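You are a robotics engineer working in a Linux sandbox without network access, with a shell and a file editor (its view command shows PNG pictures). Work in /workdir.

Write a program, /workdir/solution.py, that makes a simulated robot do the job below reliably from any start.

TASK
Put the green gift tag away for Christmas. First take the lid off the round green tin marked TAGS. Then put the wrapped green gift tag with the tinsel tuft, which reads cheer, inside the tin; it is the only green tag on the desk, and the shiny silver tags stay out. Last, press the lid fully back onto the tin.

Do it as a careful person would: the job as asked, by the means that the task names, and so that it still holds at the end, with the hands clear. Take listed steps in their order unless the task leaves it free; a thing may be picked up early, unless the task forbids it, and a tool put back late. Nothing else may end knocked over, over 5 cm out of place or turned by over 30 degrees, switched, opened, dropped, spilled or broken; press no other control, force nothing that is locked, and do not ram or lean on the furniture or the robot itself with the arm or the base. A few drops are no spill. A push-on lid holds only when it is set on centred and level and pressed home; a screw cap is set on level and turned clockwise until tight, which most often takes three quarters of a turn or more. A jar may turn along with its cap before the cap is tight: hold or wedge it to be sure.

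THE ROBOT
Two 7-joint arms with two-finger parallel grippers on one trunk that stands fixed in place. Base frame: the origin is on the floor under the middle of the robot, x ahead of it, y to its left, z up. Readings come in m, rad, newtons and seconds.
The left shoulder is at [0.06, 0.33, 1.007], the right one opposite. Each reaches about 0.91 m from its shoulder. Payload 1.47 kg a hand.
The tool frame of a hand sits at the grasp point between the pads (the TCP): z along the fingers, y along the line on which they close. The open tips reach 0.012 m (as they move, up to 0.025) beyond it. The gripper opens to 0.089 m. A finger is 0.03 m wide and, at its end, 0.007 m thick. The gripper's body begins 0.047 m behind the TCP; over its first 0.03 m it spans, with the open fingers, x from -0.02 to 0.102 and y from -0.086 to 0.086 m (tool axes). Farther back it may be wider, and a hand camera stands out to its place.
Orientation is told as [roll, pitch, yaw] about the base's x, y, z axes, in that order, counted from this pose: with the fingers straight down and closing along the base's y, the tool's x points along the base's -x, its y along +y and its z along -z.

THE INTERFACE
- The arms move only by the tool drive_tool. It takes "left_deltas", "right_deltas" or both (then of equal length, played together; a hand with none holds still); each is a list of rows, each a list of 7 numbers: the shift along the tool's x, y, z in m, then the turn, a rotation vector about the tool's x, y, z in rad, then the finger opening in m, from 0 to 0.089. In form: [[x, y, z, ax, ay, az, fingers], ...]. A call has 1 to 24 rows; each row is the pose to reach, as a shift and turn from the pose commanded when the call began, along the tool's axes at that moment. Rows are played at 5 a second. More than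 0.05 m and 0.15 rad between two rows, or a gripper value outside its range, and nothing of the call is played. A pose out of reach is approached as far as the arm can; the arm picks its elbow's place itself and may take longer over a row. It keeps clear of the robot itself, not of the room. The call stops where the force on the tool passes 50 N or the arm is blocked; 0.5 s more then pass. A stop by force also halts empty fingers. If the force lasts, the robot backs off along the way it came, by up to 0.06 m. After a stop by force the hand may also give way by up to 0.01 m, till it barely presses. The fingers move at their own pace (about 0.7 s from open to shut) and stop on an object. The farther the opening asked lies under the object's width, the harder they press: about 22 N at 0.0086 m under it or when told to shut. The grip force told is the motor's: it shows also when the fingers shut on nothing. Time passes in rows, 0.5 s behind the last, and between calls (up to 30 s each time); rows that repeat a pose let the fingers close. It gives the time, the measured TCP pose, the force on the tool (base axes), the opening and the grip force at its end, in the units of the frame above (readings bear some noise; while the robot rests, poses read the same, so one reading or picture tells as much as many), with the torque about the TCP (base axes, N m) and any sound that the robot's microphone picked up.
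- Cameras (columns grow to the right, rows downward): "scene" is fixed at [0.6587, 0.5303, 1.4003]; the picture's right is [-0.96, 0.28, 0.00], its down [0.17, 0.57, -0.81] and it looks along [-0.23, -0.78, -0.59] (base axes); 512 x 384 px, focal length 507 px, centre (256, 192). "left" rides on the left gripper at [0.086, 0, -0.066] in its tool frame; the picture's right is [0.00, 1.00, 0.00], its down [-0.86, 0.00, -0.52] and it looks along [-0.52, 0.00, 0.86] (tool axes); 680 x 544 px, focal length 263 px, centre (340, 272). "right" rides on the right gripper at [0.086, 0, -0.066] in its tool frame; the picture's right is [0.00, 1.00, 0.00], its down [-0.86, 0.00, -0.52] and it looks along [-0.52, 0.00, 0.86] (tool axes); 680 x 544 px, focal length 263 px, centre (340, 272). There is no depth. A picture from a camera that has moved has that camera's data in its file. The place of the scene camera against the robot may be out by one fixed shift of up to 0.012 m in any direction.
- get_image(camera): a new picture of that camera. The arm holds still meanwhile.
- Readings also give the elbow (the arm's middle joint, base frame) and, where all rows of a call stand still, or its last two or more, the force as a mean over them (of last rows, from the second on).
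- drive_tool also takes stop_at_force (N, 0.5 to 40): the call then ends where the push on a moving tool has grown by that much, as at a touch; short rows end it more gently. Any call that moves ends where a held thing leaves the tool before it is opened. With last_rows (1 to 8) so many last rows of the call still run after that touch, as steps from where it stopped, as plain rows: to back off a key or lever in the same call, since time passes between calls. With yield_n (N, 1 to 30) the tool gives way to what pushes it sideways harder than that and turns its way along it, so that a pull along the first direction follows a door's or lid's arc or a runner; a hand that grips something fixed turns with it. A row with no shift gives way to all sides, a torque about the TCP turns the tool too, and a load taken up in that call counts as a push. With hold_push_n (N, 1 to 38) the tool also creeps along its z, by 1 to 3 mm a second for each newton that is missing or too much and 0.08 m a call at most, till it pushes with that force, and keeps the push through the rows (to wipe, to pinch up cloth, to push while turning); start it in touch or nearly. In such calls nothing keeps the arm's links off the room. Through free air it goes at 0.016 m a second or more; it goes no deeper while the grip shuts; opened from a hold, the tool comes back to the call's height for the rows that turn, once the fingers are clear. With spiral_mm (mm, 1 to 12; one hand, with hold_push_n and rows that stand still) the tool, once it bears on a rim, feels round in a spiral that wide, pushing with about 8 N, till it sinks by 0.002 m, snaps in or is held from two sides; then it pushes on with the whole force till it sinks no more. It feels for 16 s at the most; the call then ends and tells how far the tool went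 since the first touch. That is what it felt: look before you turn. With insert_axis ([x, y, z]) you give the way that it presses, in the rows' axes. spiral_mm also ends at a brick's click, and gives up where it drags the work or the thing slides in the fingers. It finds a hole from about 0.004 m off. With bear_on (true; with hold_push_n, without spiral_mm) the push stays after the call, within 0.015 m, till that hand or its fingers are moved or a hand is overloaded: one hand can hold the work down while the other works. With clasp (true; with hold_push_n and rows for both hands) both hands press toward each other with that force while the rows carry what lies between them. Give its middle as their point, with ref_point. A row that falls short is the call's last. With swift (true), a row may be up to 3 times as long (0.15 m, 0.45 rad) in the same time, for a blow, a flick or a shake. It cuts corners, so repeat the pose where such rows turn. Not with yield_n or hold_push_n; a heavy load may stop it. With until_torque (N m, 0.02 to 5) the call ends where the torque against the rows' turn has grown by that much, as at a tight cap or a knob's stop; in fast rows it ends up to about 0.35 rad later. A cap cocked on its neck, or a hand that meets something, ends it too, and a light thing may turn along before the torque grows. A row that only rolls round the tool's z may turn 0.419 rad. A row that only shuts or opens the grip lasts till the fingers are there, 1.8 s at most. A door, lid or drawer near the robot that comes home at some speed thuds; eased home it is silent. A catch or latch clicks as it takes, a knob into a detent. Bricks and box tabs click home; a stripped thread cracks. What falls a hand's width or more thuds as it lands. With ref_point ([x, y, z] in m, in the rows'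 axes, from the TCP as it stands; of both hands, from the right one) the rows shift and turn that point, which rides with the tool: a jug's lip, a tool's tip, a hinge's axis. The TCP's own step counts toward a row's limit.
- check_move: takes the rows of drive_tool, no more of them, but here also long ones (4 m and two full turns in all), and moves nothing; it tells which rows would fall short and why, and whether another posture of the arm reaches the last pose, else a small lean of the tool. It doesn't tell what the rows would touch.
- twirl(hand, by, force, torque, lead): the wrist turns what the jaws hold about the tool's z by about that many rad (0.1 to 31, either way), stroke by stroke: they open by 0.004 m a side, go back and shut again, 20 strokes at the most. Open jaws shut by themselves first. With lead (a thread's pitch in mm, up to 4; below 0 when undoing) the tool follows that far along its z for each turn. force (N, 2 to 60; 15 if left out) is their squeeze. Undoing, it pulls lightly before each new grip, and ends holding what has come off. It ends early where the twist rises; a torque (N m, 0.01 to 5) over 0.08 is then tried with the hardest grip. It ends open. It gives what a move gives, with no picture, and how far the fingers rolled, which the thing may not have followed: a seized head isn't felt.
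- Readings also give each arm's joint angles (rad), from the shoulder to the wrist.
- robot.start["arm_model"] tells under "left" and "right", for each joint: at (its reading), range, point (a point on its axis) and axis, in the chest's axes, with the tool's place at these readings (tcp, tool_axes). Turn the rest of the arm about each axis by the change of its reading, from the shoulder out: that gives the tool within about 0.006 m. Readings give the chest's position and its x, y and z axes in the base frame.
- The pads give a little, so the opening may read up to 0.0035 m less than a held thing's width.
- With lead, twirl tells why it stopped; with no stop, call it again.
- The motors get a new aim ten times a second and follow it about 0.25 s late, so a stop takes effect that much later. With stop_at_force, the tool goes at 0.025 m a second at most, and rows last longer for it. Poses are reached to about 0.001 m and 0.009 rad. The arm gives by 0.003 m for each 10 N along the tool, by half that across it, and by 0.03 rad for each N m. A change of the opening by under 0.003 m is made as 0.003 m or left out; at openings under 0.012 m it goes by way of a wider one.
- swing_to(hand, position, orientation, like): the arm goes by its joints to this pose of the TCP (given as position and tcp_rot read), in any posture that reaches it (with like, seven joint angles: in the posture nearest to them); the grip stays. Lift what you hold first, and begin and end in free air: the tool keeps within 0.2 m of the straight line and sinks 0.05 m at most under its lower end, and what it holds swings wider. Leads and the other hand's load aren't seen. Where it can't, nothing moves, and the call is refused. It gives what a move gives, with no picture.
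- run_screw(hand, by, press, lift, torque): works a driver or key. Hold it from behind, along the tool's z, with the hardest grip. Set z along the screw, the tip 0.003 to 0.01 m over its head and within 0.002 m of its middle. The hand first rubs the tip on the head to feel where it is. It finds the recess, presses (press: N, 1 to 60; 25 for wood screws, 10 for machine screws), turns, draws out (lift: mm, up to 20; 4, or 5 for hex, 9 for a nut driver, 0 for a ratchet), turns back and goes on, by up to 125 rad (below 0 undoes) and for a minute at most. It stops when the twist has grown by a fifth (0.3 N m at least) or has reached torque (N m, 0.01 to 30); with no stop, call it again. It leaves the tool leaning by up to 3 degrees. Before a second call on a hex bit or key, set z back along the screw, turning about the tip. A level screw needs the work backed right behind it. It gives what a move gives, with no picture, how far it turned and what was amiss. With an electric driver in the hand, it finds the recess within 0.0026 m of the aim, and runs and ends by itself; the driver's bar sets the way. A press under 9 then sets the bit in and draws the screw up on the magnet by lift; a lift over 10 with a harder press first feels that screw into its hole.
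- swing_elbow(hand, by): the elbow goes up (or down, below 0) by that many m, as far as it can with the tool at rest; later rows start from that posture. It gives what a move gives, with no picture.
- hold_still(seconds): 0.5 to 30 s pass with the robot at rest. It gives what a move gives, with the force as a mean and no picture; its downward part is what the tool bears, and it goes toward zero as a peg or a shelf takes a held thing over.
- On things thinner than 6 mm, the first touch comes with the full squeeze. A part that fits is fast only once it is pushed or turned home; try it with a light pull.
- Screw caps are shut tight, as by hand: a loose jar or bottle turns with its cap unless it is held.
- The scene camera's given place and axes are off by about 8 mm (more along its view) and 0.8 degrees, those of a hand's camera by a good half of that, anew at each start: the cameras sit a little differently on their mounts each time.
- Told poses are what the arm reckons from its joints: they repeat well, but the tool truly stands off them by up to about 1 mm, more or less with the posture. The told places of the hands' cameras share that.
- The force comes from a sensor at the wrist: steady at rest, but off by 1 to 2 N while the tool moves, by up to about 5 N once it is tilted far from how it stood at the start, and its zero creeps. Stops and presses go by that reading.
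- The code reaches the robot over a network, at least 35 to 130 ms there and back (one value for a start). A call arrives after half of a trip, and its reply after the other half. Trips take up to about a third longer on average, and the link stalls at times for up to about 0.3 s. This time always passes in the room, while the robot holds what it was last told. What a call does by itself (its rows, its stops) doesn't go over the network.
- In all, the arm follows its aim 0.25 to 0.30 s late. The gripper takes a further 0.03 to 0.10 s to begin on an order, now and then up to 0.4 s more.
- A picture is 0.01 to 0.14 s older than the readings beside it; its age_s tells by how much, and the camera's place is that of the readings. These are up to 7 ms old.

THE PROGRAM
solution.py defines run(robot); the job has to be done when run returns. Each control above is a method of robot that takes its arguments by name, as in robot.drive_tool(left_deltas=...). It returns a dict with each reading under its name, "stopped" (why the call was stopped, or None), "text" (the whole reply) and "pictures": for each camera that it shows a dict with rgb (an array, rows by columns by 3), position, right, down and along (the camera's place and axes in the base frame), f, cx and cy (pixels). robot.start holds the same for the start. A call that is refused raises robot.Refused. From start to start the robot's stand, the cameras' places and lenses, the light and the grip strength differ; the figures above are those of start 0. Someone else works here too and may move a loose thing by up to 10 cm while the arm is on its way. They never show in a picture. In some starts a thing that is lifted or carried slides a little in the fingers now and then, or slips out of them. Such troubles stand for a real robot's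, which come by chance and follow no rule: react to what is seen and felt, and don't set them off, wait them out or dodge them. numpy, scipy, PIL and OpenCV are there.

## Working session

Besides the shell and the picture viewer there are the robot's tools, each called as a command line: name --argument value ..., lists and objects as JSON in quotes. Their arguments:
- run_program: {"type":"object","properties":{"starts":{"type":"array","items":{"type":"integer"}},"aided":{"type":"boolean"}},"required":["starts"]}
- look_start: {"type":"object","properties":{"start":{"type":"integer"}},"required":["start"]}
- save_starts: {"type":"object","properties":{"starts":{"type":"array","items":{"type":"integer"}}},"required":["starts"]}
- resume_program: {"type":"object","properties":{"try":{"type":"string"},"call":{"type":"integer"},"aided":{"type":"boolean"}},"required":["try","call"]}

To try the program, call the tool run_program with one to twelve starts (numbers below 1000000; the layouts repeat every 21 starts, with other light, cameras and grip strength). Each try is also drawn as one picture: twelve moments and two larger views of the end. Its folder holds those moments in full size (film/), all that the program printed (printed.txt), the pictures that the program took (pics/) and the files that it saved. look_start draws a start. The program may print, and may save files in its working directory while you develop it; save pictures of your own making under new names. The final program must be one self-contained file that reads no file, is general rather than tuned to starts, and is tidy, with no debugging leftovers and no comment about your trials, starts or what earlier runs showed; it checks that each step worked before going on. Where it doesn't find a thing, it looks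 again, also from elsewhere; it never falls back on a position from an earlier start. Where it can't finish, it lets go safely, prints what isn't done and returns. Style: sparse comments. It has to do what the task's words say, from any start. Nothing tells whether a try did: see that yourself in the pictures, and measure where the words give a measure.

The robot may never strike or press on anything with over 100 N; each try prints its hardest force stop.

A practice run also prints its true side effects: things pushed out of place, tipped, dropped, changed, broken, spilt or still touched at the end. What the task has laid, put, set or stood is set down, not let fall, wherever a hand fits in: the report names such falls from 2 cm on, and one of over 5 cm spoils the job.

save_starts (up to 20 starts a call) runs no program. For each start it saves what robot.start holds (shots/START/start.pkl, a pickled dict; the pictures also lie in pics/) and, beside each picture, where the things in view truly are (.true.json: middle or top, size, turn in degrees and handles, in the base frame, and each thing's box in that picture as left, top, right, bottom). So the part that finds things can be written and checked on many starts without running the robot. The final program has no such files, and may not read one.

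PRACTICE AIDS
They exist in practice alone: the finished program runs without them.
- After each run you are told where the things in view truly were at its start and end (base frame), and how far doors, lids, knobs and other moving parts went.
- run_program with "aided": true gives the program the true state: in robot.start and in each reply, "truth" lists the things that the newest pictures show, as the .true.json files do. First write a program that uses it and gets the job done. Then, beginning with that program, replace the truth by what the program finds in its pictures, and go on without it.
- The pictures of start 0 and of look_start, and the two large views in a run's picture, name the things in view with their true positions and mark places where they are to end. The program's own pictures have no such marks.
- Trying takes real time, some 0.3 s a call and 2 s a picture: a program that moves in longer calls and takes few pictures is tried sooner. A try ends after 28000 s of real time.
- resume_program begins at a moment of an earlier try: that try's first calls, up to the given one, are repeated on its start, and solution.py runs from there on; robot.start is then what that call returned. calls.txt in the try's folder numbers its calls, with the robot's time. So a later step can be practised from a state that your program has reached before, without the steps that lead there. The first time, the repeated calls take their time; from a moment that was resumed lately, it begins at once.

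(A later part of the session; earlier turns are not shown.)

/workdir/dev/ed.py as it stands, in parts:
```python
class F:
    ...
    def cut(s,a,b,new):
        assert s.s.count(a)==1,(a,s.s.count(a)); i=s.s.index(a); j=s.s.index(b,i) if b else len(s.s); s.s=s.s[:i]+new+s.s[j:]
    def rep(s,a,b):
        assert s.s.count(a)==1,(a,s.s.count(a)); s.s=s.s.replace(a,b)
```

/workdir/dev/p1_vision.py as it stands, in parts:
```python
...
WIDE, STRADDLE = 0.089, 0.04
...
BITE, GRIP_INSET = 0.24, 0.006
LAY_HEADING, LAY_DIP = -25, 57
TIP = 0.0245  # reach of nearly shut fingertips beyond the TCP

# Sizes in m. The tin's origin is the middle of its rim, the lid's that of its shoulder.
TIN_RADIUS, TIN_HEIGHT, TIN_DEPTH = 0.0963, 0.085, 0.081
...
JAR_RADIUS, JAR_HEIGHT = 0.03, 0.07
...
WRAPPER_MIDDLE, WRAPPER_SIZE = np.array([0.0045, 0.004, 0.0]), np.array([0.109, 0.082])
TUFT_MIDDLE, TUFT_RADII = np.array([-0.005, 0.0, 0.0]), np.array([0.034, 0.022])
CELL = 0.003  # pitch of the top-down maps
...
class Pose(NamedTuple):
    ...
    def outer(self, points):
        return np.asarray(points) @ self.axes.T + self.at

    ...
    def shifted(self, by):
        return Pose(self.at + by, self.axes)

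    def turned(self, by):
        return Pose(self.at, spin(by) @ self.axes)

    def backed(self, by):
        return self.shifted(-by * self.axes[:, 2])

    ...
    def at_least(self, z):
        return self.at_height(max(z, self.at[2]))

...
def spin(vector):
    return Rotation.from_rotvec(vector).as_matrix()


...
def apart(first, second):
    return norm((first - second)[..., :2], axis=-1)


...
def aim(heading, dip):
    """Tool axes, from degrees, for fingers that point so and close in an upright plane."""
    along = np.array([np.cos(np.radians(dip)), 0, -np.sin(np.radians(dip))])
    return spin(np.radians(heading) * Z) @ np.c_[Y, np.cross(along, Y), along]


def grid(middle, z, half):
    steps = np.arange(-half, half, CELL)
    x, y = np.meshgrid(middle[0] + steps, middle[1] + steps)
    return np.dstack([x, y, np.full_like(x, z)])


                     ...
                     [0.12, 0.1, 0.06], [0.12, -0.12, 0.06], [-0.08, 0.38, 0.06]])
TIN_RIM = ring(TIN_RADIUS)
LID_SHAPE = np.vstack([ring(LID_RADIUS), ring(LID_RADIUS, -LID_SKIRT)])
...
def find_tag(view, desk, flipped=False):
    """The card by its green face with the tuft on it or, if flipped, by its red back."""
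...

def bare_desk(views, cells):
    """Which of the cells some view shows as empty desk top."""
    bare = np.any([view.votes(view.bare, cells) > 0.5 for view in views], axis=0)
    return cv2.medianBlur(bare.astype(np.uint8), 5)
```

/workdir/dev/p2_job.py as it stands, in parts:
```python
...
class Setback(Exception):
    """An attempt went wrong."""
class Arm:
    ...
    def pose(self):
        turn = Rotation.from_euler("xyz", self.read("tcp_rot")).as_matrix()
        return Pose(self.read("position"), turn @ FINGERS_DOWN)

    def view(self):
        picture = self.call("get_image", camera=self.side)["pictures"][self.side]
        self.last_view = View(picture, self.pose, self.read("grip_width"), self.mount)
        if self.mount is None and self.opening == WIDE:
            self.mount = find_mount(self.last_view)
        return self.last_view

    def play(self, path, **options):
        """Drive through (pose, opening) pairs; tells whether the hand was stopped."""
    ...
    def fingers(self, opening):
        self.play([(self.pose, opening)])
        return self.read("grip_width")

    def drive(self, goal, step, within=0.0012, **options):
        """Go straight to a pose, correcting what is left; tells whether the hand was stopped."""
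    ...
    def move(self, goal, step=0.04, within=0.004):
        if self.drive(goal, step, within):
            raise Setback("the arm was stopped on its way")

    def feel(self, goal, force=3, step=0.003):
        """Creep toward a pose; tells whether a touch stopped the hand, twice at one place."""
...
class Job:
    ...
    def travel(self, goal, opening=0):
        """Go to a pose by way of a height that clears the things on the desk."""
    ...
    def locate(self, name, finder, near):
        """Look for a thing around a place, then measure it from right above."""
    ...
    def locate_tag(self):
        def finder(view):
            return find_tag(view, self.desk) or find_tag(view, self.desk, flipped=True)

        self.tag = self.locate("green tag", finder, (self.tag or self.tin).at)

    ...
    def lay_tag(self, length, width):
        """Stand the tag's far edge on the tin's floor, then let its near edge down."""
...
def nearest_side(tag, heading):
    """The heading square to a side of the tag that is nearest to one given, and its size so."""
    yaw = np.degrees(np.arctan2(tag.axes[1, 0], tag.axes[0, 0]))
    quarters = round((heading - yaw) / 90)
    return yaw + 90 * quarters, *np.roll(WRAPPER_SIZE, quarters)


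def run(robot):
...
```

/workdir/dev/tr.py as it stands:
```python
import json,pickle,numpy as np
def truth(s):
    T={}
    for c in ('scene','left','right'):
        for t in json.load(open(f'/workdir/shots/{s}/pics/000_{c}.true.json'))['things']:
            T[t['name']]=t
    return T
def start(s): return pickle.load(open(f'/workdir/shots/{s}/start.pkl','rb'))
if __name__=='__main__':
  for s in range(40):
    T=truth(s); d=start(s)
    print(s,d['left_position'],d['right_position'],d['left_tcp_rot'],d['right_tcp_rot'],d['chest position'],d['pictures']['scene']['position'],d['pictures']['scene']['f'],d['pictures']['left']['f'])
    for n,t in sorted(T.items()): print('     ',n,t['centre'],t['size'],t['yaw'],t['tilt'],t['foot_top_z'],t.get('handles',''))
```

```bash
cd /workdir/dev && cat p2_job.py
```

```text
# Motion

class Setback(Exception):
    """An attempt went wrong."""


class Arm:
    """One arm with its gripper and camera. An opening of 0 means that it holds something."""

    def __init__(self, robot, side):
        self.robot, self.side = robot, side
        self.readings = dict(robot.start)
        self.opening = WIDE
        self.mount = self.last_view = None
        self.sounds = ""

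    def call(self, control, **arguments):
        try:
            reply = getattr(self.robot, control)(**arguments)
        except self.robot.Refused as refusal:
            raise Setback(f"{control} was refused: {refusal}") from refusal
        self.readings.update(reply)
        self.sounds += str(reply.get("heard", ""))
        return reply

    def read(self, name):
        return np.array(self.readings[f"{self.side}_{name}"])

    @property
    def pose(self):
        turn = Rotation.from_euler("xyz", self.read("tcp_rot")).as_matrix()
        return Pose(self.read("position"), turn @ FINGERS_DOWN)

    def view(self):
        picture = self.call("get_image", camera=self.side)["pictures"][self.side]
        self.last_view = View(picture, self.pose, self.read("grip_width"), self.mount)
        if self.mount is None and self.opening == WIDE:
            self.mount = find_mount(self.last_view)
        return self.last_view

    def play(self, path, **options):
        """Drive through (pose, opening) pairs; tells whether the hand was stopped."""
        here = self.pose
        rows = np.array([[*here.inner(pose.at), *turn_between(here.axes, pose.axes), opening]
                         for pose, opening in path])
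        reply = self.call("drive_tool", **{f"{self.side}_deltas": rows.tolist()}, **options)
        self.opening = path[-1][1]
        if self.opening == 0:
            if self.read("finger_force") < 10:
                self.call("hold_still", seconds=1)
            if self.read("grip_width") < 0.0007:
                self.opening = STRADDLE
                raise Setback("the fingers are empty")
        return bool(reply["stopped"])

    def fingers(self, opening):
        self.play([(self.pose, opening)])
        return self.read("grip_width")

    def drive(self, goal, step, within=0.0012, **options):
        """Go straight to a pose, correcting what is left; tells whether the hand was stopped."""
        for _ in range(6):
            here = self.pose
            shift, turn = goal.at - here.at, turn_between(here.axes, goal.axes)
            if norm(shift) < within and norm(turn) < 0.015:
                return False
            count = int(np.ceil(max(norm(shift) / step, norm(turn) / 0.13)))
            parts = np.arange(1, min(count, 24) + 1) / count
            if self.play([(Pose(here.at + part * shift, here.axes @ spin(part * turn)), self.opening)
                          for part in parts], **options):
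                return True
            if norm(self.pose.at - here.at - parts[-1] * shift) > 0.03:
                break
        if norm(goal.at - self.pose.at) > 0.006:
            raise Setback("a place is out of reach")
        return False

    def move(self, goal, step=0.04, within=0.004):
        if self.drive(goal, step, within):
            raise Setback("the arm was stopped on its way")

    def feel(self, goal, force=3, step=0.003):
        """Creep toward a pose; tells whether a touch stopped the hand, twice at one place."""
        stops = []
        while self.drive(goal, step, stop_at_force=force):
            if any(norm(self.pose.at - stop) < 0.0015 for stop in stops):
                return True
            stops.append(self.pose.at)
        return False

    def is_twisted(self):
        return abs(self.read("joint angles") - ELBOW_UP)[[0, 2]].max() > 1.4

    def swing(self, goal):
        angles = Rotation.from_matrix(goal.axes @ FINGERS_DOWN).as_euler("xyz")
        self.call("swing_to", hand=self.side, position=goal.at.tolist(),
                  orientation=angles.tolist(), like=ELBOW_UP)


# The job

class Job:
    def __init__(self, robot):
        self.arm, self.other = Arm(robot, "right"), Arm(robot, "left")
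        self.rest = Pose(self.arm.pose.at, UPRIGHT)
        self.desk = None  # height of the desk top
        self.shut_touch = None  # height of the TCP when the fingertips rest on the shut lid
        self.tin = self.lid = self.tag = None  # poses as last seen
        self.parking = None  # pose of the hand at which what it holds can be put down
        self.steps_done = 0

    def attempt(self):
        """Do whatever is left of the job."""
        if self.tin is None:
            self.survey()
        self.locate_lid()
        if self.steps_done < 2 or not self.lid_on_tin():
            self.open_tin()
            self.steps_done = 1
            self.store_tag()
            self.steps_done = 2
            self.seat_lid()
        self.press_lid()
        self.steps_done = 3

    def travel(self, goal, opening=0):
        """Go to a pose by way of a height that clears the things on the desk."""
        here = self.arm.pose
        upright = min(-here.axes[2, 2], -goal.axes[2, 2]) > 0.9
        clear = self.desk + (0.16 if upright else 0.19)
        above, step = goal.at_least(clear), 0.04 if opening else 0.02
        self.arm.move(here.at_least(clear), step)
        self.arm.opening = opening
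        if opening:
            with suppress(Setback):
                self.arm.move(above)
            if self.arm.is_twisted():
                self.swing_over(goal)
        self.arm.move(above, step)
        self.arm.move(goal, 0.02)

    def swing_over(self, goal):
        self.arm.move(self.arm.pose.at_least(self.desk + 0.28))
        self.arm.swing(goal.at_least(self.desk + 0.28))

    def put_down(self):
        self.travel(self.parking.shifted(0.025 * Z))
        if not self.arm.feel(self.parking.shifted(-0.015 * Z)):
            raise Setback("nothing bears what the hand holds")
        self.arm.fingers(STRADDLE)
        self.arm.move(self.arm.pose.backed(0.04), 0.01)

    def let_go(self):
        """End up with an empty hand that touches nothing."""
        with suppress(Setback):
            if self.arm.opening == 0:
                self.put_down()
            else:
                self.arm.feel(self.arm.pose.backed(0.04), force=8)

    def look_at(self, point):
        dip = np.interp(apart(point, SHOULDER), [0.62, 0.7], [90, 55])
        self.travel(Pose(point - 0.02 * Y, aim(0, dip)).backed(0.13), WIDE)
        return self.arm.view()

    def locate(self, name, finder, near):
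        """Look for a thing around a place, then measure it from right above."""
        for offset in LOOKOUTS:
            with suppress(Setback):
                found = finder(self.look_at(near + offset))
                if found and apart(found.at, near + offset) > 0.04:
                    found = finder(self.look_at(found.at))
                if found and self.arm.mount is not None:
                    return found
        raise Setback(f"the {name} is not in sight")

    def locate_tin(self):
        self.tin = self.locate("open tin", lambda view: find_tin(view, self.desk), self.tin.at)

    def locate_lid(self):
        self.lid = self.locate("lid", lambda view: find_lid(view, self.desk), self.lid.at)

    # Finding the tin

    def survey(self):
        scene = View(self.arm.call("get_image", camera="scene")["pictures"]["scene"])
        middle = spot_tin([scene, self.arm.view(), self.other.view()])
        if middle is None:
            for arm in (self.arm, self.other):
                arm.move(arm.pose.shifted(0.03 * X + 0.02 * Z))
            raise Setback("the tin is not in sight")
        self.other.move(LEFT_ASIDE)
        self.desk = middle[2] - 0.8 * TIN_HEIGHT
        self.lid = Pose(middle).at_height(self.desk + TIN_HEIGHT)
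        with suppress(Setback):
            self.swing_over(Pose(middle - [0.06, 0.06, 0], UPRIGHT))
        self.locate_lid()
        self.tin = Pose(self.lid.at - LID_HOME * Z)
        self.desk = self.tin.at[2] - TIN_HEIGHT

    # The lid

    def touch_lid(self):
        """Rest the fingertips on the lid, either side of its knob."""
        contact = Pose(self.lid.outer((LID_CROWN + TIP) * Z), UPRIGHT).turned(self.lid.lean)
        self.travel(contact.backed(0.05), STRADDLE)
        quality, now = fit(self.arm.view(), LID_SHAPE, self.lid, less_green, level=False)
        print('again %.2f' % quality, self.lid.at.round(4), np.degrees(self.lid.lean).round(1), (1000 * (now.at - self.lid.at)).round(1)) # DEV
        if quality < 0.3 or norm(now.at - self.lid.at) > 0.006:
            raise Setback("the lid is no longer where it was")
        self.arm.move(contact.backed(0.02), 0.01)
        touched = self.arm.feel(contact.backed(-0.008))
        if not touched or norm(self.arm.pose.at - contact.at) > 0.008:
            raise Setback("the lid is not felt where it was seen")
        if self.shut_touch is None:
            self.shut_touch = self.arm.pose.at[2]
            self.desk = self.shut_touch - TIP - LID_CROWN - LID_HOME - TIN_HEIGHT

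    def choose_parking(self):
        """A bare piece of desk for the lid, to the right of the tin if there is room."""
        wish = self.tin.at_height(self.desk).at + [-0.04, -0.25, 0]
        scene = View(self.arm.call("get_image", camera="scene")["pictures"]["scene"])
        cells = grid(self.tin.at, self.desk, 0.55)
        bare = bare_desk([scene, self.look_at(wish + 0.12 * Z)], cells)
        bare[(apart(cells, self.lid.at) < 0.14) & (apart(cells, self.tin.at) > 0.11)] = 1
        room = cv2.distanceTransform(bare, cv2.DIST_L2, 5) * CELL - LID_RADIUS
        cost = apart(cells, wish) - 3 * room.clip(max=0.04)
        cost[(room < 0.008) | (abs(apart(cells, SHOULDER) - 0.49) > 0.16)] = np.inf
        if np.isinf(cost.min()):
            raise Setback("there is no room for the lid")
        spot = cells.reshape(-1, 3)[cost.argmin()]
        self.parking = Pose(spot + (LID_SKIRT + LID_CROWN + TIP) * Z, UPRIGHT)

    def lid_on_desk(self):
        return self.lid.at[2] < self.desk + LID_SKIRT + 0.006

    def lid_on_tin(self):
        return (abs(self.lid.at[2] - self.desk - TIN_HEIGHT - LID_HOME) < 0.0045
                and apart(self.lid.at, self.tin.at) < 0.015 and norm(self.lid.lean) < 0.04)

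    def lift_lid(self):
        if self.lid_on_desk():
            self.parking = Pose(self.lid.at + (LID_CROWN + TIP) * Z, UPRIGHT)
        else:
            self.choose_parking()
        self.touch_lid()
        self.arm.play([(self.arm.pose.backed(0.001), STRADDLE)])
        if abs(self.arm.fingers(0) - KNOB_WIDTH) > 0.005:
            self.arm.fingers(STRADDLE)
            raise Setback("the fingers missed the knob")
        self.arm.move(self.arm.pose.shifted(0.035 * Z), 0.006)

    def open_tin(self):
        if not self.lid_on_desk():
            self.lift_lid()
            self.put_down()
            self.lid = Pose(self.parking.at - TIP * Z)

    def seat_lid(self):
        """Set the lid on the tin, centred and level however it hangs in the fingers."""
        self.locate_lid()
        self.lift_lid()
        home = self.tin.at_height(self.desk + TIN_HEIGHT + LID_HOME).at
        self.travel(Pose(home + 0.07 * Z, UPRIGHT))
        lid, hand = find_held_lid(self.arm.view()), self.arm.pose
        if lid is None:
            raise Setback("the lid is not seen in the hand")
        level = spin(-lid.lean)
        seated = Pose(home + level @ (hand.at - lid.at), level @ hand.axes)
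        self.arm.move(seated.shifted(0.04 * Z), 0.01)
        self.arm.move(seated.shifted(0.024 * Z), 0.006, within=0.001)
        self.arm.feel(seated.shifted(-0.008 * Z), force=5)
        if self.arm.pose.at[2] > seated.at[2] + 0.005:
            raise Setback("the lid catches on the rim")
        self.arm.fingers(STRADDLE)
        self.lid = Pose(home)
        self.locate_lid()

    def press_lid(self):
        self.touch_lid()
        contact = self.arm.pose
        self.arm.play([(contact, STRADDLE)] * 12, hold_push_n=PRESS)
        self.arm.drive(contact.backed(0.02), 0.02, within=0.015)
        self.arm.move(contact.backed(0.01), within=0.002)
        self.arm.feel(contact.backed(-0.02))
        sunk = self.arm.pose.at[2] < self.shut_touch + 0.002
        snapped = self.arm.sounds.rfind("snap") > self.arm.sounds.rfind("pop")
        self.locate_lid()
        if not (sunk and snapped and self.lid_on_tin()):
            raise Setback("the lid has not gone home")

    # The tag

    def tag_is_in(self):
        self.locate_tin()
        view = self.arm.last_view
        floor = np.vstack([ring(radius, -TIN_DEPTH) for radius in np.arange(0.01, 0.1, 0.01)])
        return share(view, view.green | view.red, self.tin.outer(floor)) > 0.05

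    def locate_tag(self):
        def finder(view):
            return find_tag(view, self.desk) or find_tag(view, self.desk, flipped=True)

        self.tag = self.locate("green tag", finder, (self.tag or self.tin).at)

    def lift_tag(self):
        """Take the tag by its faces at its near left corner; gives its size as it is held."""
        heading, length, width = nearest_side(self.tag, 5)
        plan = Pose(self.tag.outer(WRAPPER_MIDDLE), spin(self.tag.lean) @ spin(np.radians(heading) * Z))
        grip = Pose(plan.outer([(BITE - 0.5) * length - TIP, width / 2 - GRIP_INSET, 0.004]),
                    plan.axes @ aim(0, 3))
        self.travel(grip.backed(0.05), 0.03)
        if self.arm.feel(grip, step=0.005):
            raise Setback("the fingers don't get round the tag")
        self.parking = grip
        self.arm.fingers(0.014)
        self.arm.fingers(0)
        self.arm.move(grip.shifted(0.05 * Z), 0.01)
        return length, width

    def lay_tag(self, length, width):
        """Stand the tag's far edge on the tin's floor, then let its near edge down."""
        ahead = spin(np.radians(LAY_HEADING) * Z)[:, 0]
        axes = aim(LAY_HEADING, LAY_DIP)
        aside = (width / 2 - GRIP_INSET) * axes[:, 0]
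        stretch = (1 - BITE) * length + TIP

        def standing(forward, height):
            floor = self.tin.at_height(self.desk + TIN_HEIGHT - TIN_DEPTH).at
            return Pose(floor + forward * ahead + aside + height * Z, axes).backed(stretch)

        self.arm.move(standing(0.04, TIN_DEPTH + 0.035), 0.02)
        tin = find_tin(self.arm.view(), self.desk)
        if tin is None:
            raise Setback("the tin is no longer where it was")
        self.tin = tin
        self.arm.move(standing(0.04, TIN_DEPTH + 0.035), 0.02)
        if self.arm.feel(standing(0.04, 0.03), 4, 0.005) or not self.arm.feel(standing(0.04, -0.02)):
            raise Setback("the tag doesn't come down on the tin's floor")
        stretch += (self.arm.pose.at - standing(0.04, 0).at)[2] / -axes[2, 2]
        self.arm.move(self.arm.pose.shifted(0.004 * Z))
        self.arm.feel(standing(0.068, 0.004))
        self.arm.feel(self.arm.pose.shifted(-0.004 * Z))

        foot = self.arm.pose.backed(-stretch).at
        path = []
        for part in np.linspace(0, 1, 14):
            axes = aim(LAY_HEADING, LAY_DIP + part * (80 - LAY_DIP))
            slope = np.radians(LAY_DIP + part * (24 - LAY_DIP))
            bite = np.interp(part, [0, 1], [length + TIP - stretch, 0.014])
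            opening = 0.014 + 0.01 * part
            edge = foot + length * (np.sin(slope) * Z - np.cos(slope) * ahead)
            path.append((Pose(edge + opening / 2 * axes[:, 1], axes).backed(TIP - bite), opening))
        self.arm.play(path[:1] * 2)
        self.arm.play(path, stop_at_force=4)
        self.arm.move(self.arm.pose.backed(0.03), 0.004)

    def store_tag(self):
        if not self.tag_is_in():
            self.locate_tag()
            self.lay_tag(*self.lift_tag())
            if not self.tag_is_in():
                raise Setback("the tag is not in the tin")


def nearest_side(tag, heading):
    """The heading square to a side of the tag that is nearest to one given, and its size so."""
    yaw = np.degrees(np.arctan2(tag.axes[1, 0], tag.axes[0, 0]))
    quarters = round((heading - yaw) / 90)
    return yaw + 90 * quarters, *np.roll(WRAPPER_SIZE, quarters)


def run(robot):
    job = Job(robot)
    for _ in range(ATTEMPTS):
        try:
            job.attempt()
            break
        except Setback as setback:
            print(f"Setback: {setback}.")
            job.let_go()
    if job.desk is not None:
        with suppress(Setback):
            job.travel(job.rest, WIDE)
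    undone = STEPS[job.steps_done:]
    print(f"Not done: {', '.join(undone)}." if undone else "Done.")
```

```bash
cd /workdir/dev && cat mk.sh wrap.py i_tag.py i_lid.py; echo ----; cat sm.py ev.py lg.py rv.py ed.py; echo ---; ls -la . ..
```

```text
#!/bin/bash
# usage: mk.sh [extra dev files]  -> solution.py
cd /workdir/dev; cat p1_vision.py p2_job.py > sol.py; cat sol.py "$@" > ../solution.py; python3 -c "import ast;ast.parse(open('/workdir/solution.py').read())"; python3 -c "import sol"


# ---- practice harness (not part of the solution) ----
_run = run
def run(robot):
    import sys, io, pickle, traceback, time
    log = open('log.txt', 'w'); rec = []; T = {}; st = {'n': 0}
    def note(rep):
        t = rep.get('truth')
        if t:
            if isinstance(t, dict): t = t.get('things', t)
            for x in t:
                if x['name'] == 'gift tag' and x['centre'][0] > .8: continue
                T[x['name']] = x
    note(robot.start)
    class Proxy:
        start = robot.start; Refused = robot.Refused
        def __getattr__(s, name):
            def call(**kw):
                fr = sys._getframe(1); names = []
                while fr and fr.f_code.co_name not in ('achieve', 'run'):
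                    names.append(fr.f_code.co_name); fr = fr.f_back
                where = '/'.join(n for n in names[::-1] if n not in ('call', 'play', 'drive'))
                if 'inject' in globals(): inject(robot, name, kw, where, st, T)
                out = getattr(robot, name)(**kw); note(out); st['n'] += 1
                rep = st['rep'] = {**{k: v for k, v in st.get('rep', robot.start).items() if k[:5] in ('left_', 'right', 'clock') and 'reach' not in k}, **out}
                r3 = lambda v: ' '.join('%.0f' % (1000 * x) for x in v)
                h = 'left' if 'left_deltas' in kw else 'right'
                print('%d %.0fs %s %s| %s | %s | w%.1f F%s %s%s%s' % (st['n'], rep.get('clock', 0), where, kw.get('camera', ''),
                      ' '.join('%.1f' % (1000 * x) for x in rep[h + '_position']), ' '.join('%.0f' % x for x in np.degrees(rep[h + '_tcp_rot'])),
                      1000 * rep[h + '_grip_width'], rep[h + '_ft_force'], 'STOP ' + rep['stopped'][-40:] if rep.get('stopped') else '',
                      ' SHORT' if any('out of reach' in k for k in rep) else '', ' heard ' + str(rep['heard']) if rep.get('heard') else ''),
                      '| q', *['%.1f' % x for x in rep['right_joint angles']],
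                      *['| %s %s y%.0f t%.0f' % (n[-3:], r3(T[n]['centre']), T[n]['yaw'] or 0, T[n]['tilt'] or 0) for n in ('lid', 'tag tin', 'gift tag') if n in T], file=log)
                if name == 'get_image':
                    c = kw['camera']
                    rec.append((st['n'], c, rep['pictures'][c], {**{k: v for k, v in rep.items() if k not in ('pictures', 'text')}, 'truth': list(T.values()), 'where': where}))
                return out
            return call
    class Tee:
        def __init__(s, o): s.o = o
        def write(s, t): log.write(t); (t[:4] in ('Done', 'Not ')) and s.o.write(t)
        def flush(s): pass
    old = sys.stdout; sys.stdout = Tee(old)
    try: _run(Proxy())
    except KeyboardInterrupt: pass
    finally:
        sys.stdout = old; log.close(); pickle.dump(rec, open('rec.pkl', 'wb'))
def _drop(robot, kw, frac, w=.03):
    rows = kw['right_deltas']; k = frac * len(rows); n = int(k)
    part = rows[:n] + [[v * frac for v in rows[-1][:6]] + [0]]
    robot.drive_tool(right_deltas=part)
    robot.drive_tool(right_deltas=[[0] * 6 + [w]] * 5)
    kw['right_deltas'] = [[0] * 7]; kw.pop('stop_at_force', None)
    print('INJECT drop at %.2f' % frac)
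def inject(robot, name, kw, where, st, T):
    rng = st.setdefault('rng', np.random.default_rng(int(abs(robot.start['right_position'][0]) * 1e4) + SEED))
    rows = kw.get('right_deltas')
    if rows and rows[-1][6] == 0 and 'lay_tag' in where and norm(rows[-1][:3]) > .15 and not st.get('drops'):
        st['drops'] = 1
        _drop(robot, kw, rng.uniform(0, .65))
    if STOP and st.get('drops') and ('lift_tag' in where or st['n'] > 90): raise KeyboardInterrupt
SEED = 0; STOP = True
def _drop(robot, kw, frac, w=.05):
    rows = kw['right_deltas']; k = frac * len(rows); n = int(k)
    part = rows[:n] + [[v * frac for v in rows[-1][:6]] + [0]]
    robot.drive_tool(right_deltas=part)
    robot.drive_tool(right_deltas=[[0] * 6 + [w]])
    robot.drive_tool(right_deltas=[[0, 0, -.03, 0, 0, 0, w]] * 3)
    kw['right_deltas'] = [[0] * 7]; kw.pop('stop_at_force', None)
    print('INJECT drop at %.2f' % frac)
def inject(robot, name, kw, where, st, T):
    rng = st.setdefault('rng', np.random.default_rng(int(abs(robot.start['right_position'][0]) * 1e4) + SEED))
    rows = kw.get('right_deltas')
    if rows and rows[-1][6] == 0 and 'tag' not in where and norm(rows[-1][:2]) > .2 and st.setdefault('drops', 0) < 2:
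        if 'put_down' in where and st['drops']: return
        st['drops'] += 1; f = rng.uniform(.02, .75)
        _drop(robot, kw, f if 'put_down' in where else 1 - f)
SEED = 0
----
"""one line per run: python3 dev/sm.py 013"""
import sys,glob,re
for f in sorted(sum((glob.glob(f'/workdir/runs/{a}_*') for a in sys.argv[1:]),[]),key=lambda f:(f[:18],int(f.split('start')[1].split('_')[0]))):
    L=open(f+'/log.txt').read().split('\n'); ev=[]
    for l in L:
        m=re.search(r'heard ([^|]*)',l)
        if m: ev.append('%s@%s:%s'%(m[1].strip(),l.split()[0],l.split()[2].replace('attempt/','').split('/')[0]))
        elif l and not l[0].isdigit(): ev.append('<'+l.replace('Setback: ','')+'>')
        if 'SHORT' in l: ev.append('SHORT@'+l.split()[0])
    print(f.split('/')[-1],' '.join(ev))
"""printed lines with the truth of the preceding call"""
import sys,glob,re
key=sys.argv[1]
for f in sorted(sum((glob.glob(f'/workdir/runs/{a}*') for a in sys.argv[2:]),[])):
    print('==',f.split('/')[-1]); p=''
    for l in open(f+'/log.txt'):
        l=l.rstrip()
        if l[:1].isdigit(): p=l
        elif l:
            m=re.search(r'\| ('+key+r' [^|]*)',p); print(' ',p.split()[0],l.replace('Setback: ','!'),'|',m[1] if m else '')
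"""python3 dev/lg.py 013_start5 from to"""
import sys,re
a,b=int(sys.argv[2]),int(sys.argv[3]); n=0; last={}
for l in open(f'/workdir/runs/{sys.argv[1]}/log.txt'):
    l=l.rstrip()
    if l and l[0].isdigit(): n=int(l.split()[0])
    if a<=n<=b:
        P=[p.strip() for p in l.replace('attempt/','').replace('locate/look_at/','').split('|')]; out=[]
        for p in P:
            k=p[:4]
            if k in('lid ','tin ','tag '):
                if last.get(k)==p: continue
                last[k]=p
            out.append(re.sub(r"STOP .{40}",'STOP',p))
        print('|'.join(out).replace(', ',' '))
import sys; sys.path.insert(0,'/workdir/dev')
import pickle
from sol import *
from mont import mont
np.set_printoptions(precision=2,suppress=True,linewidth=200)
def views(run):
    """list of (n, where, View, truth, rgb, state) for the right camera"""
    out=[]; m=None
    for n,c,p,st in pickle.load(open(f'/workdir/runs/{run}/rec.pkl','rb')):
        if c!='right': continue
        hand=Pose(np.array(st['right_position']),Rotation.from_euler('xyz',st['right_tcp_rot']).as_matrix()@FINGERS_DOWN)
        v=View(p,hand,st['right_grip_width'],m)
        if m is None and st['right_grip_width']>.085: m=find_mount(v)
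        out.append((n,st['where'],v,{t['name']:t for t in st['truth']},np.array(p['rgb']),st))
    return out
def draw(im,v,P,c=(255,0,0)):
    for u in v.project(P): cv2.circle(im,tuple(np.clip(u,-9999,9999).astype(int)),1,c,-1)
    return im
class F:
    def __init__(s,p): s.p='/workdir/dev/'+p; s.s=open(s.p).read()
    def __enter__(s): return s
    def __exit__(s,t,*a):
        if t is None: open(s.p,'w').write(s.s)
    def cut(s,a,b,new):
        assert s.s.count(a)==1,(a,s.s.count(a)); i=s.s.index(a); j=s.s.index(b,i) if b else len(s.s); s.s=s.s[:i]+new+s.s[j:]
    def rep(s,a,b):
        assert s.s.count(a)==1,(a,s.s.count(a)); s.s=s.s.replace(a,b)
---
.:
total 20920
drwxr-xr-x 2 agent agent    4096 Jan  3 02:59 .
drwxr-xr-x 7 agent agent    4096 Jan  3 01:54 ..
-rw-r--r-- 1 agent agent  256027 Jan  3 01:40 cal.pkl
-rw-r--r-- 1 agent agent    3048 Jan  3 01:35 cal.py
-rw-r--r-- 1 agent agent    1144 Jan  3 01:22 cal2.py
-rw-r--r-- 1 agent agent     850 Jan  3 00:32 e1.py
-rw-r--r-- 1 agent agent    1052 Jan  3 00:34 e2.py
-rw-r--r-- 1 agent agent    3592 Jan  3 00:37 e3.py
-rw-r--r-- 1 agent agent    3303 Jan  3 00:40 e4.py
-rw-r--r-- 1 agent agent    4106 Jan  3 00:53 e5.py
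-rw-r--r-- 1 agent agent     420 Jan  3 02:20 ed.py
-rw-r--r-- 1 agent agent     440 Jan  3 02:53 ev.py
-rw-r--r-- 1 agent agent     910 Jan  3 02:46 i_lid.py
-rw-r--r-- 1 agent agent     465 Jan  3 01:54 i_pull.py
-rw-r--r-- 1 agent agent     852 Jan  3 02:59 i_tag.py
-rw-r--r-- 1 agent agent    1443 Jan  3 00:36 kin.py
-rw-r--r-- 1 agent agent     606 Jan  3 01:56 lg.py
-rw-r--r-- 1 agent agent    2167 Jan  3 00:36 lib0.py
-rw-r--r-- 1 agent agent 3208071 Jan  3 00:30 m_left0.png
-rw-r--r-- 1 agent agent 3252048 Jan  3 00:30 m_left1.png
-rw-r--r-- 1 agent agent 3202129 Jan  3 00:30 m_right0.png
-rw-r--r-- 1 agent agent 3232155 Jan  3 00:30 m_right1.png
-rw-r--r-- 1 agent agent 3380438 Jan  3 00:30 m_scene0.png
-rw-r--r-- 1 agent agent 3485369 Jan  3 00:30 m_scene1.png
-rwxr-xr-x 1 agent agent     245 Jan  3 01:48 mk.sh
-rw-r--r-- 1 agent agent     655 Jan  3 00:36 mont.py
-rw-r--r-- 1 agent agent   17296 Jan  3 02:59 p1_vision.py
-rw-r--r-- 1 agent agent   16600 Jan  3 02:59 p2_job.py
-rw-r--r-- 1 agent agent     863 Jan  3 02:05 rv.py
-rw-r--r-- 1 agent agent     550 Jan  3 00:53 short.py
-rw-r--r-- 1 agent agent     928 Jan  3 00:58 slides.py
-rw-r--r-- 1 agent agent     614 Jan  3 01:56 sm.py
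-rw-r--r-- 1 agent agent   33896 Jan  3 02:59 sol.py
-rw-r--r-- 1 agent agent     602 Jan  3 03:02 t.py
-rw-r--r-- 1 agent agent     701 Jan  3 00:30 tr.py
-rw-r--r-- 1 agent agent    1751 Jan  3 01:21 v0.py
-rw-r--r-- 1 agent agent   33678 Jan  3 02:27 v1_good.py
-rw-r--r-- 1 agent agent    2063 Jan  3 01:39 vt.py
-rw-r--r-- 1 agent agent    2807 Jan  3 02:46 wrap.py
-rw-r--r-- 1 agent agent 1152815 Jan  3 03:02 z.png

..:
total 68
drwxr-xr-x  7 agent agent  4096 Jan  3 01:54 .
drwxr-xr-x 22 root  root   4096 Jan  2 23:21 ..
drwxr-xr-x  2 agent agent  4096 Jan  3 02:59 dev
drwxr-xr-x  2 agent agent  4096 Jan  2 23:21 pics
drwxr-xr-x 92 agent agent  4096 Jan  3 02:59 runs
drwxr-xr-x 42 agent agent  4096 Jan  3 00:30 shots
-rw-r--r--  1 agent agent 37555 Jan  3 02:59 solution.py
drwxr-xr-x  3 agent agent  4096 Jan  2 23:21 start0
```

```bash
cd /workdir/dev && cat mont.py kin.py && ls ../runs | tail -12 && python3 - <<'E'
import sys; sys.path.insert(0,'.')
from mont import mont
import cv2,numpy as np
ims=[]
for s in (0,1,2):
    ims.append(cv2.imread(f'/workdir/shots/{s}/pics/000_right.png')[...,::-1].copy())
for s in (0,1,2):
    ims.append(cv2.resize(cv2.imread(f'/workdir/shots/{s}/pics/000_scene.png')[...,::-1].copy(),(680,544)))
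cv2.imwrite('z.png',np.vstack([np.hstack(ims[:3]),np.hstack(ims[3:])])[...,::-1])
E
```

```text
import sys,glob
from PIL import Image
def mont(files,out='/workdir/dev/z.png',cols=3,scale=1.):
    ims=[f if not isinstance(f,str) else Image.open(f) for f in files]
    ims=[i if isinstance(i,Image.Image) else Image.fromarray(i) for i in ims]
    w=int(max(i.width for i in ims)*scale); h=int(max(i.height for i in ims)*scale)
    cols=min(cols,len(ims)); M=Image.new('RGB',(w*cols,h*((len(ims)+cols-1)//cols)))
    for k,i in enumerate(ims): M.paste(i.resize((int(i.width*scale),int(i.height*scale)),Image.LANCZOS),((k%cols)*w,(k//cols)*h))
    M.save(out)
if __name__=='__main__':
    mont(sys.argv[3:],cols=int(sys.argv[1]),scale=float(sys.argv[2]))
import sys; sys.path.insert(0,'/workdir/dev')
from tr import *
from lib0 import *
from scipy.optimize import least_squares
M=start(0)['arm_model']
def fk(h,q):
    m=M[h]; R=np.eye(3); t=np.zeros(3); pts=[]
    for i in range(7):
        p=np.array(m['point'][i]); pts.append(R@p+t+[0,0,1.007])
        Q=Rot.from_rotvec(np.array(m['axis'][i])*(q[i]-m['at'][i])).as_matrix()
        t=t+R@(p-Q@p); R=R@Q
    return R@m['tcp']+t+[0,0,1.007],R@np.array(m['tool_axes']).T,np.array(pts)
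def ik(h,p,R,q0):
    lo,hi=np.array(M[h]['range']).T
    def f(q):
        a,B,_=fk(h,q); return np.r_[(a-p)*10,Rot.from_matrix(R.T@B).as_rotvec()*3,(q-q0)*.01]
    r=least_squares(f,np.clip(q0,lo+.01,hi-.01),bounds=(lo,hi)); return r.x,np.linalg.norm(r.fun[:6])
def side(yaw,tilt,s):
    z=np.array([np.cos(np.radians(tilt)),0,-np.sin(np.radians(tilt))]); x=np.array([0,s,0.])
    return rot('z',yaw)@np.c_[x,np.cross(z,x),z]
if __name__=='__main__':
    h='left'
    for P in ([.54,.09,.829],[.49,.19,.829]):
      for s in (1,-1):
        for yaw in (0,-30,-60):
          for tilt in (5,20):
            q=np.array(M[h]['at']); p0,R0,_=fk(h,q); R=side(yaw,tilt,s); w=Rot.from_matrix(R0.T@R).as_rotvec()
            for u in np.linspace(0,1,15):
                q,e=ik(h,p0+(np.array(P)-p0)*u,R0@Rot.from_rotvec(w*u).as_matrix(),q)
            pts=fk(h,q)[2]
            print(P,s,yaw,tilt,q.round(2),round(e,3),'elb',pts[3].round(2),'wr',pts[5].round(3))
016_start2
016_start3
016_start4
016_start5
017_start0
017_start1
017_start2
017_start3
017_start4
017_start5
017_start7
017_start8
```

View /workdir/dev/z.png

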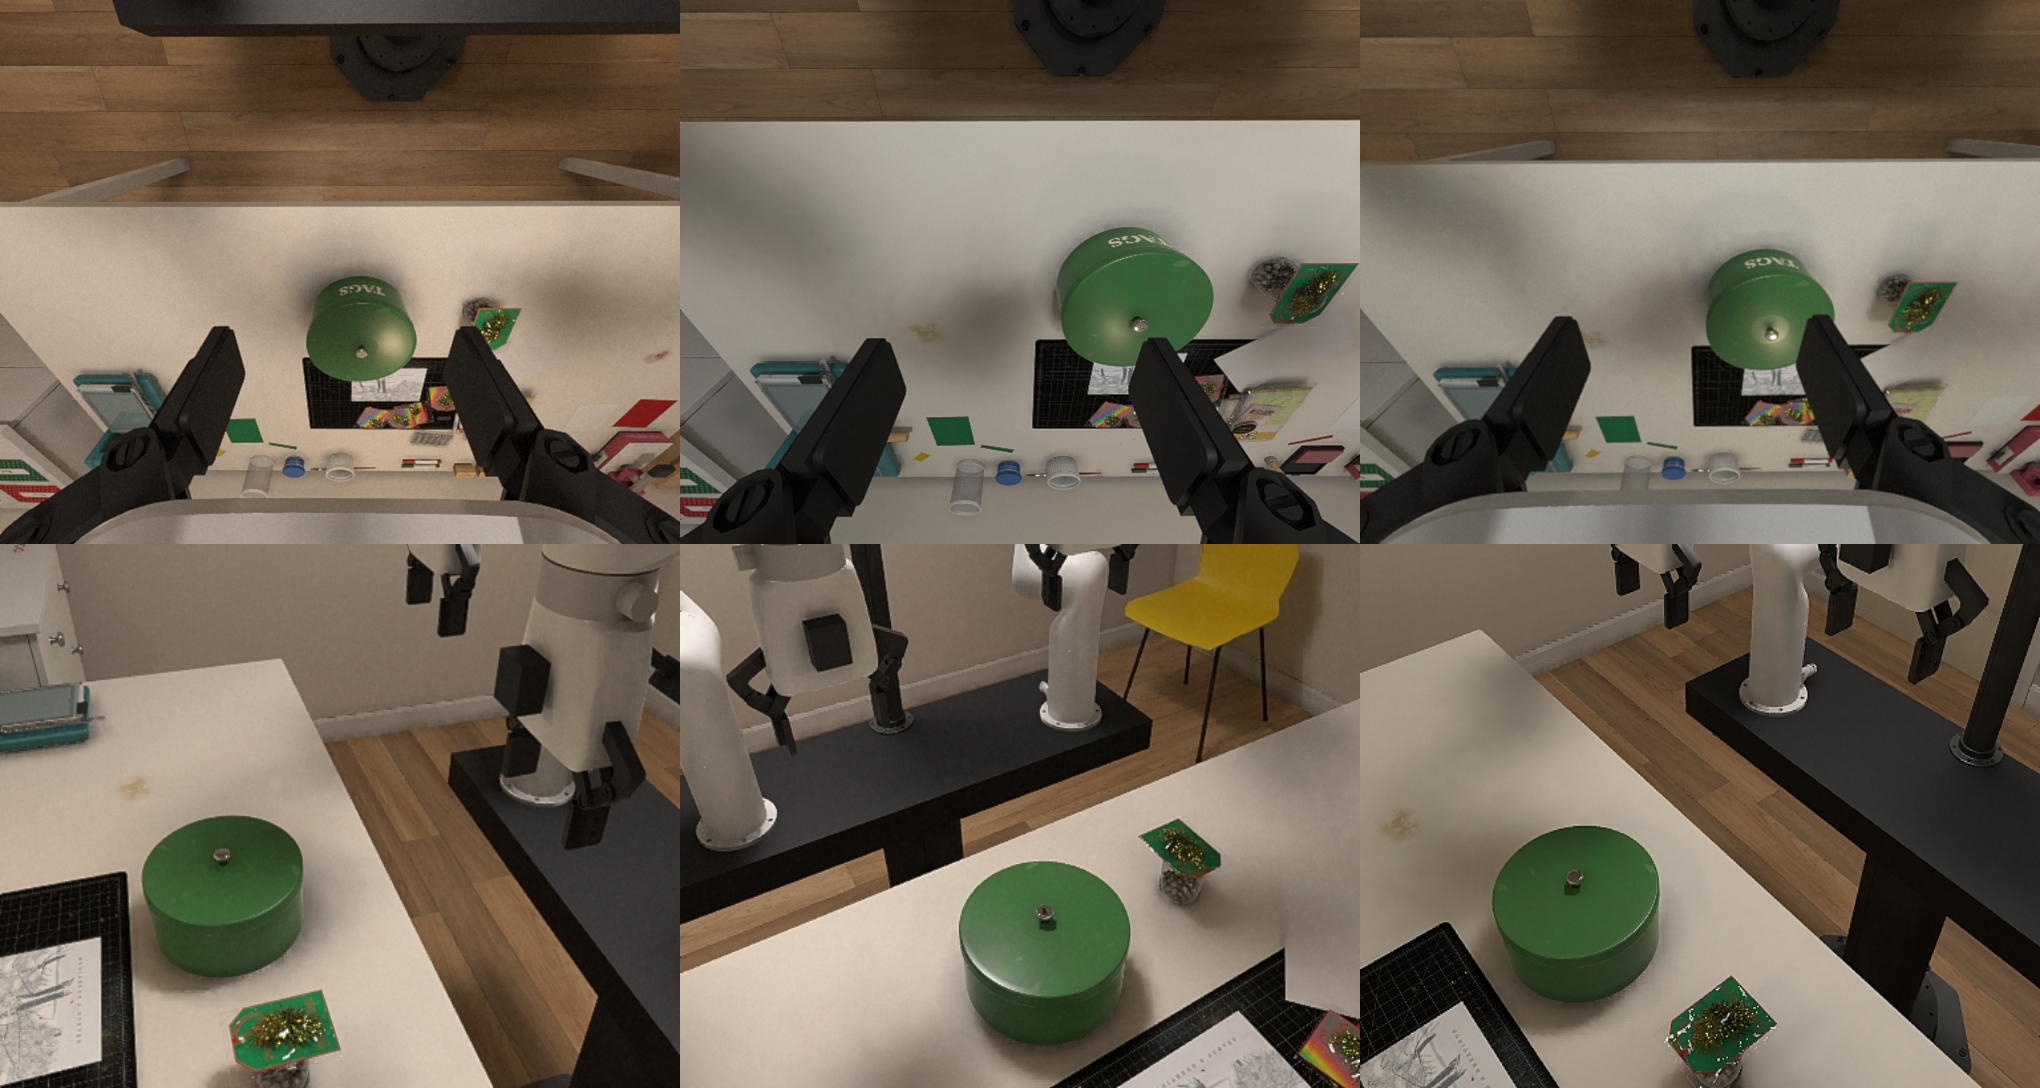

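```bash
cd /workdir/dev && cp p1_vision.py p1_before_drag.py && cp p2_job.py p2_before_drag.py && python3 - <<'E'
from ed import F
with F('p1_vision.py') as f:
    f.rep('''def bare_desk(views, cells):''','''def find_edge(view, desk):
    """The near edge of the desk top, where it passes under the hand."""
    cells = grid(view.hand.at, desk, 0.16)
    votes = view.votes(view.bare, cells).mean(axis=0)
    rise = np.convolve(votes, np.repeat([1, -1], 8) / 16, mode="same")
    return Pose(cells[len(cells) // 2, rise.argmax()] - CELL / 2 * X) if rise.max() > 0.4 else None


def bare_desk(views, cells):''')
    f.rep('''LAY_HEADING, LAY_DIP = -25, 57
''','''LAY_HEADING, LAY_DIP = -25, 57
EDGE_HEADING, OVERHANG = 65, 0.04
''')
with F('p2_job.py') as f:
    f.rep('''        print('again %.2f' % quality, self.lid.at.round(4), np.degrees(self.lid.lean).round(1), (1000 * (now.at - self.lid.at)).round(1)) # DEV
''','')
    f.rep('''self.tin = self.lid = self.tag = None''','''self.tin = self.lid = self.tag = self.jar = None''')
    f.cut('    def locate_tag(self):','    def lay_tag(','''    def locate_tag(self):
        def finder(view):
            found = find_tag(view, self.desk)
            if self.tag and not found:
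                found = find_tag(view, self.desk, flipped=True)
            return found

        self.tag = self.locate("green tag", finder, (self.tag or self.tin).at)
        self.jar = self.jar or self.tag
        print('tag', self.tag.at.round(4), np.degrees(self.tag.lean).round(0), self.tag.axes[2, 2].round(), 'yaw %.0f' % np.degrees(np.arctan2(*self.tag.axes[1::-1, 0]))) # DEV

    def room_for(self, points):
        return min(apart(points, self.tin.at).min() - TIN_RADIUS,
                   apart(points, self.jar.at).min() - JAR_RADIUS, 0.07)

    def drag_tag(self, shift, turn):
        """Slide the tag over the desk under two fingertips."""
        middle = self.tag.outer(TUFT_MIDDLE)
        hands = [Pose(middle, aim(heading, 90) @ spin(0.15 * Y)).backed(TIP)
                 for heading in (0, 20, -20, 40, -40, 60, -60, 80)]
        hand = max(hands, key=lambda hand: self.room_for(hand.outer(KNUCKLES)))
        self.travel(hand.shifted(0.04 * Z), STRADDLE)
        self.arm.feel(hand.shifted(-0.02 * Z))
        if self.arm.pose.at[2] > self.desk + TIP + 0.018:
            raise Setback("the fingers don't get down to the tag")
        path = [(self.arm.pose.shifted(part * shift).turned(part ** 2 * turn * Z), STRADDLE)
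                for part in np.linspace(0, 1, 24)]
        self.arm.play(path, hold_push_n=4)
        self.arm.drive(self.arm.pose.shifted(0.03 * Z), 0.02, within=0.015)
        self.tag = self.tag.shifted(shift)

    def slide_tag_to_edge(self):
        """Make a corner of a tag that lies on the desk overhang the near edge."""
        edge = self.locate("desk's edge", lambda view: find_edge(view, self.desk),
                           self.tag.at - 0.12 * X)
        print('edge', edge.at.round(4)) # DEV
        spots = [edge.at + aside * Y for aside in (0, 0.05, -0.05, 0.1, -0.1)]
        spot = max(spots, key=lambda spot: self.room_for(np.linspace(self.tag.at, spot, 8)[1:]))
        for _ in range(5):
            heading, corner, _ = near_corner(self.tag, EDGE_HEADING)
            middle, turn = self.tag.outer(TUFT_MIDDLE), np.radians(EDGE_HEADING - heading)
            if abs(edge.at[0] - corner.at[0] - OVERHANG) < 0.004 and abs(turn) < 0.1:
                return
            shift = (spot - OVERHANG * X - middle - spin(turn * Z) @ (corner.at - middle)) * (X + Y)
            self.drag_tag(shift + 0.04 * X * (norm(shift) > 0.08), turn)
            self.locate_tag()
        raise Setback("the tag doesn't slide to the desk's edge")

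    def lift_tag(self):
        """Take the tag by its faces at its near left corner; gives its size as it is held."""
        on_desk = self.tag.at[2] < self.desk + JAR_HEIGHT - 0.02
        if on_desk:
            self.slide_tag_to_edge()
        _, corner, (length, width) = near_corner(self.tag, EDGE_HEADING if on_desk else 5)
        grip = Pose(corner.outer([BITE * length - TIP, -GRIP_INSET, 0.004]), corner.axes @ aim(0, 3))
        self.travel(grip.backed(0.05), 0.03)
        if self.arm.feel(grip, step=0.005):
            raise Setback("the fingers don't get round the tag")
        self.parking = grip
        self.arm.fingers(0.014)
        self.arm.fingers(0)
        self.arm.move(grip.shifted(0.05 * Z).at_least(self.desk + 0.12), 0.01)
        return length, width

''')
    f.cut('def nearest_side(','def run(','''def near_corner(tag, heading):
    """Face the side of the tag that is most square to a heading.

    Gives the heading square to that side, its left corner and the tag's size from there.
    """
    yaw = np.degrees(np.arctan2(tag.axes[1, 0], tag.axes[0, 0]))
    quarters = round((heading - yaw) / 90)
    heading, size = yaw + 90 * quarters, np.roll(WRAPPER_SIZE, quarters)
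    axes = spin(tag.lean) @ spin(np.radians(heading) * Z)
    return heading, Pose(tag.outer(WRAPPER_MIDDLE) + axes[:, :2] @ (size * [-0.5, 0.5]), axes), size


''')
with F('p1_vision.py') as f:
    f.rep('TIN_RIM = ring','KNUCKLES = np.array([[0, -0.065, -0.04], [0, 0.065, -0.04]])\nTIN_RIM = ring')
E
sed -i 's/STOP = True/STOP = False/' i_tag.py && ./mk.sh wrap.py i_tag.py && python3 - <<'E'
import sys; sys.path.insert(0,'/workdir/dev')
from sol import *
A=aim(0,90)@spin(.15*Y); print(A.round(2), 'camera', (A@[.086,0,-.066]).round(3))
E
```

```text
[[-0.    1.    0.  ]
 [ 0.99  0.    0.15]
 [ 0.15  0.   -0.99]] camera [-0.     0.075  0.078]
```

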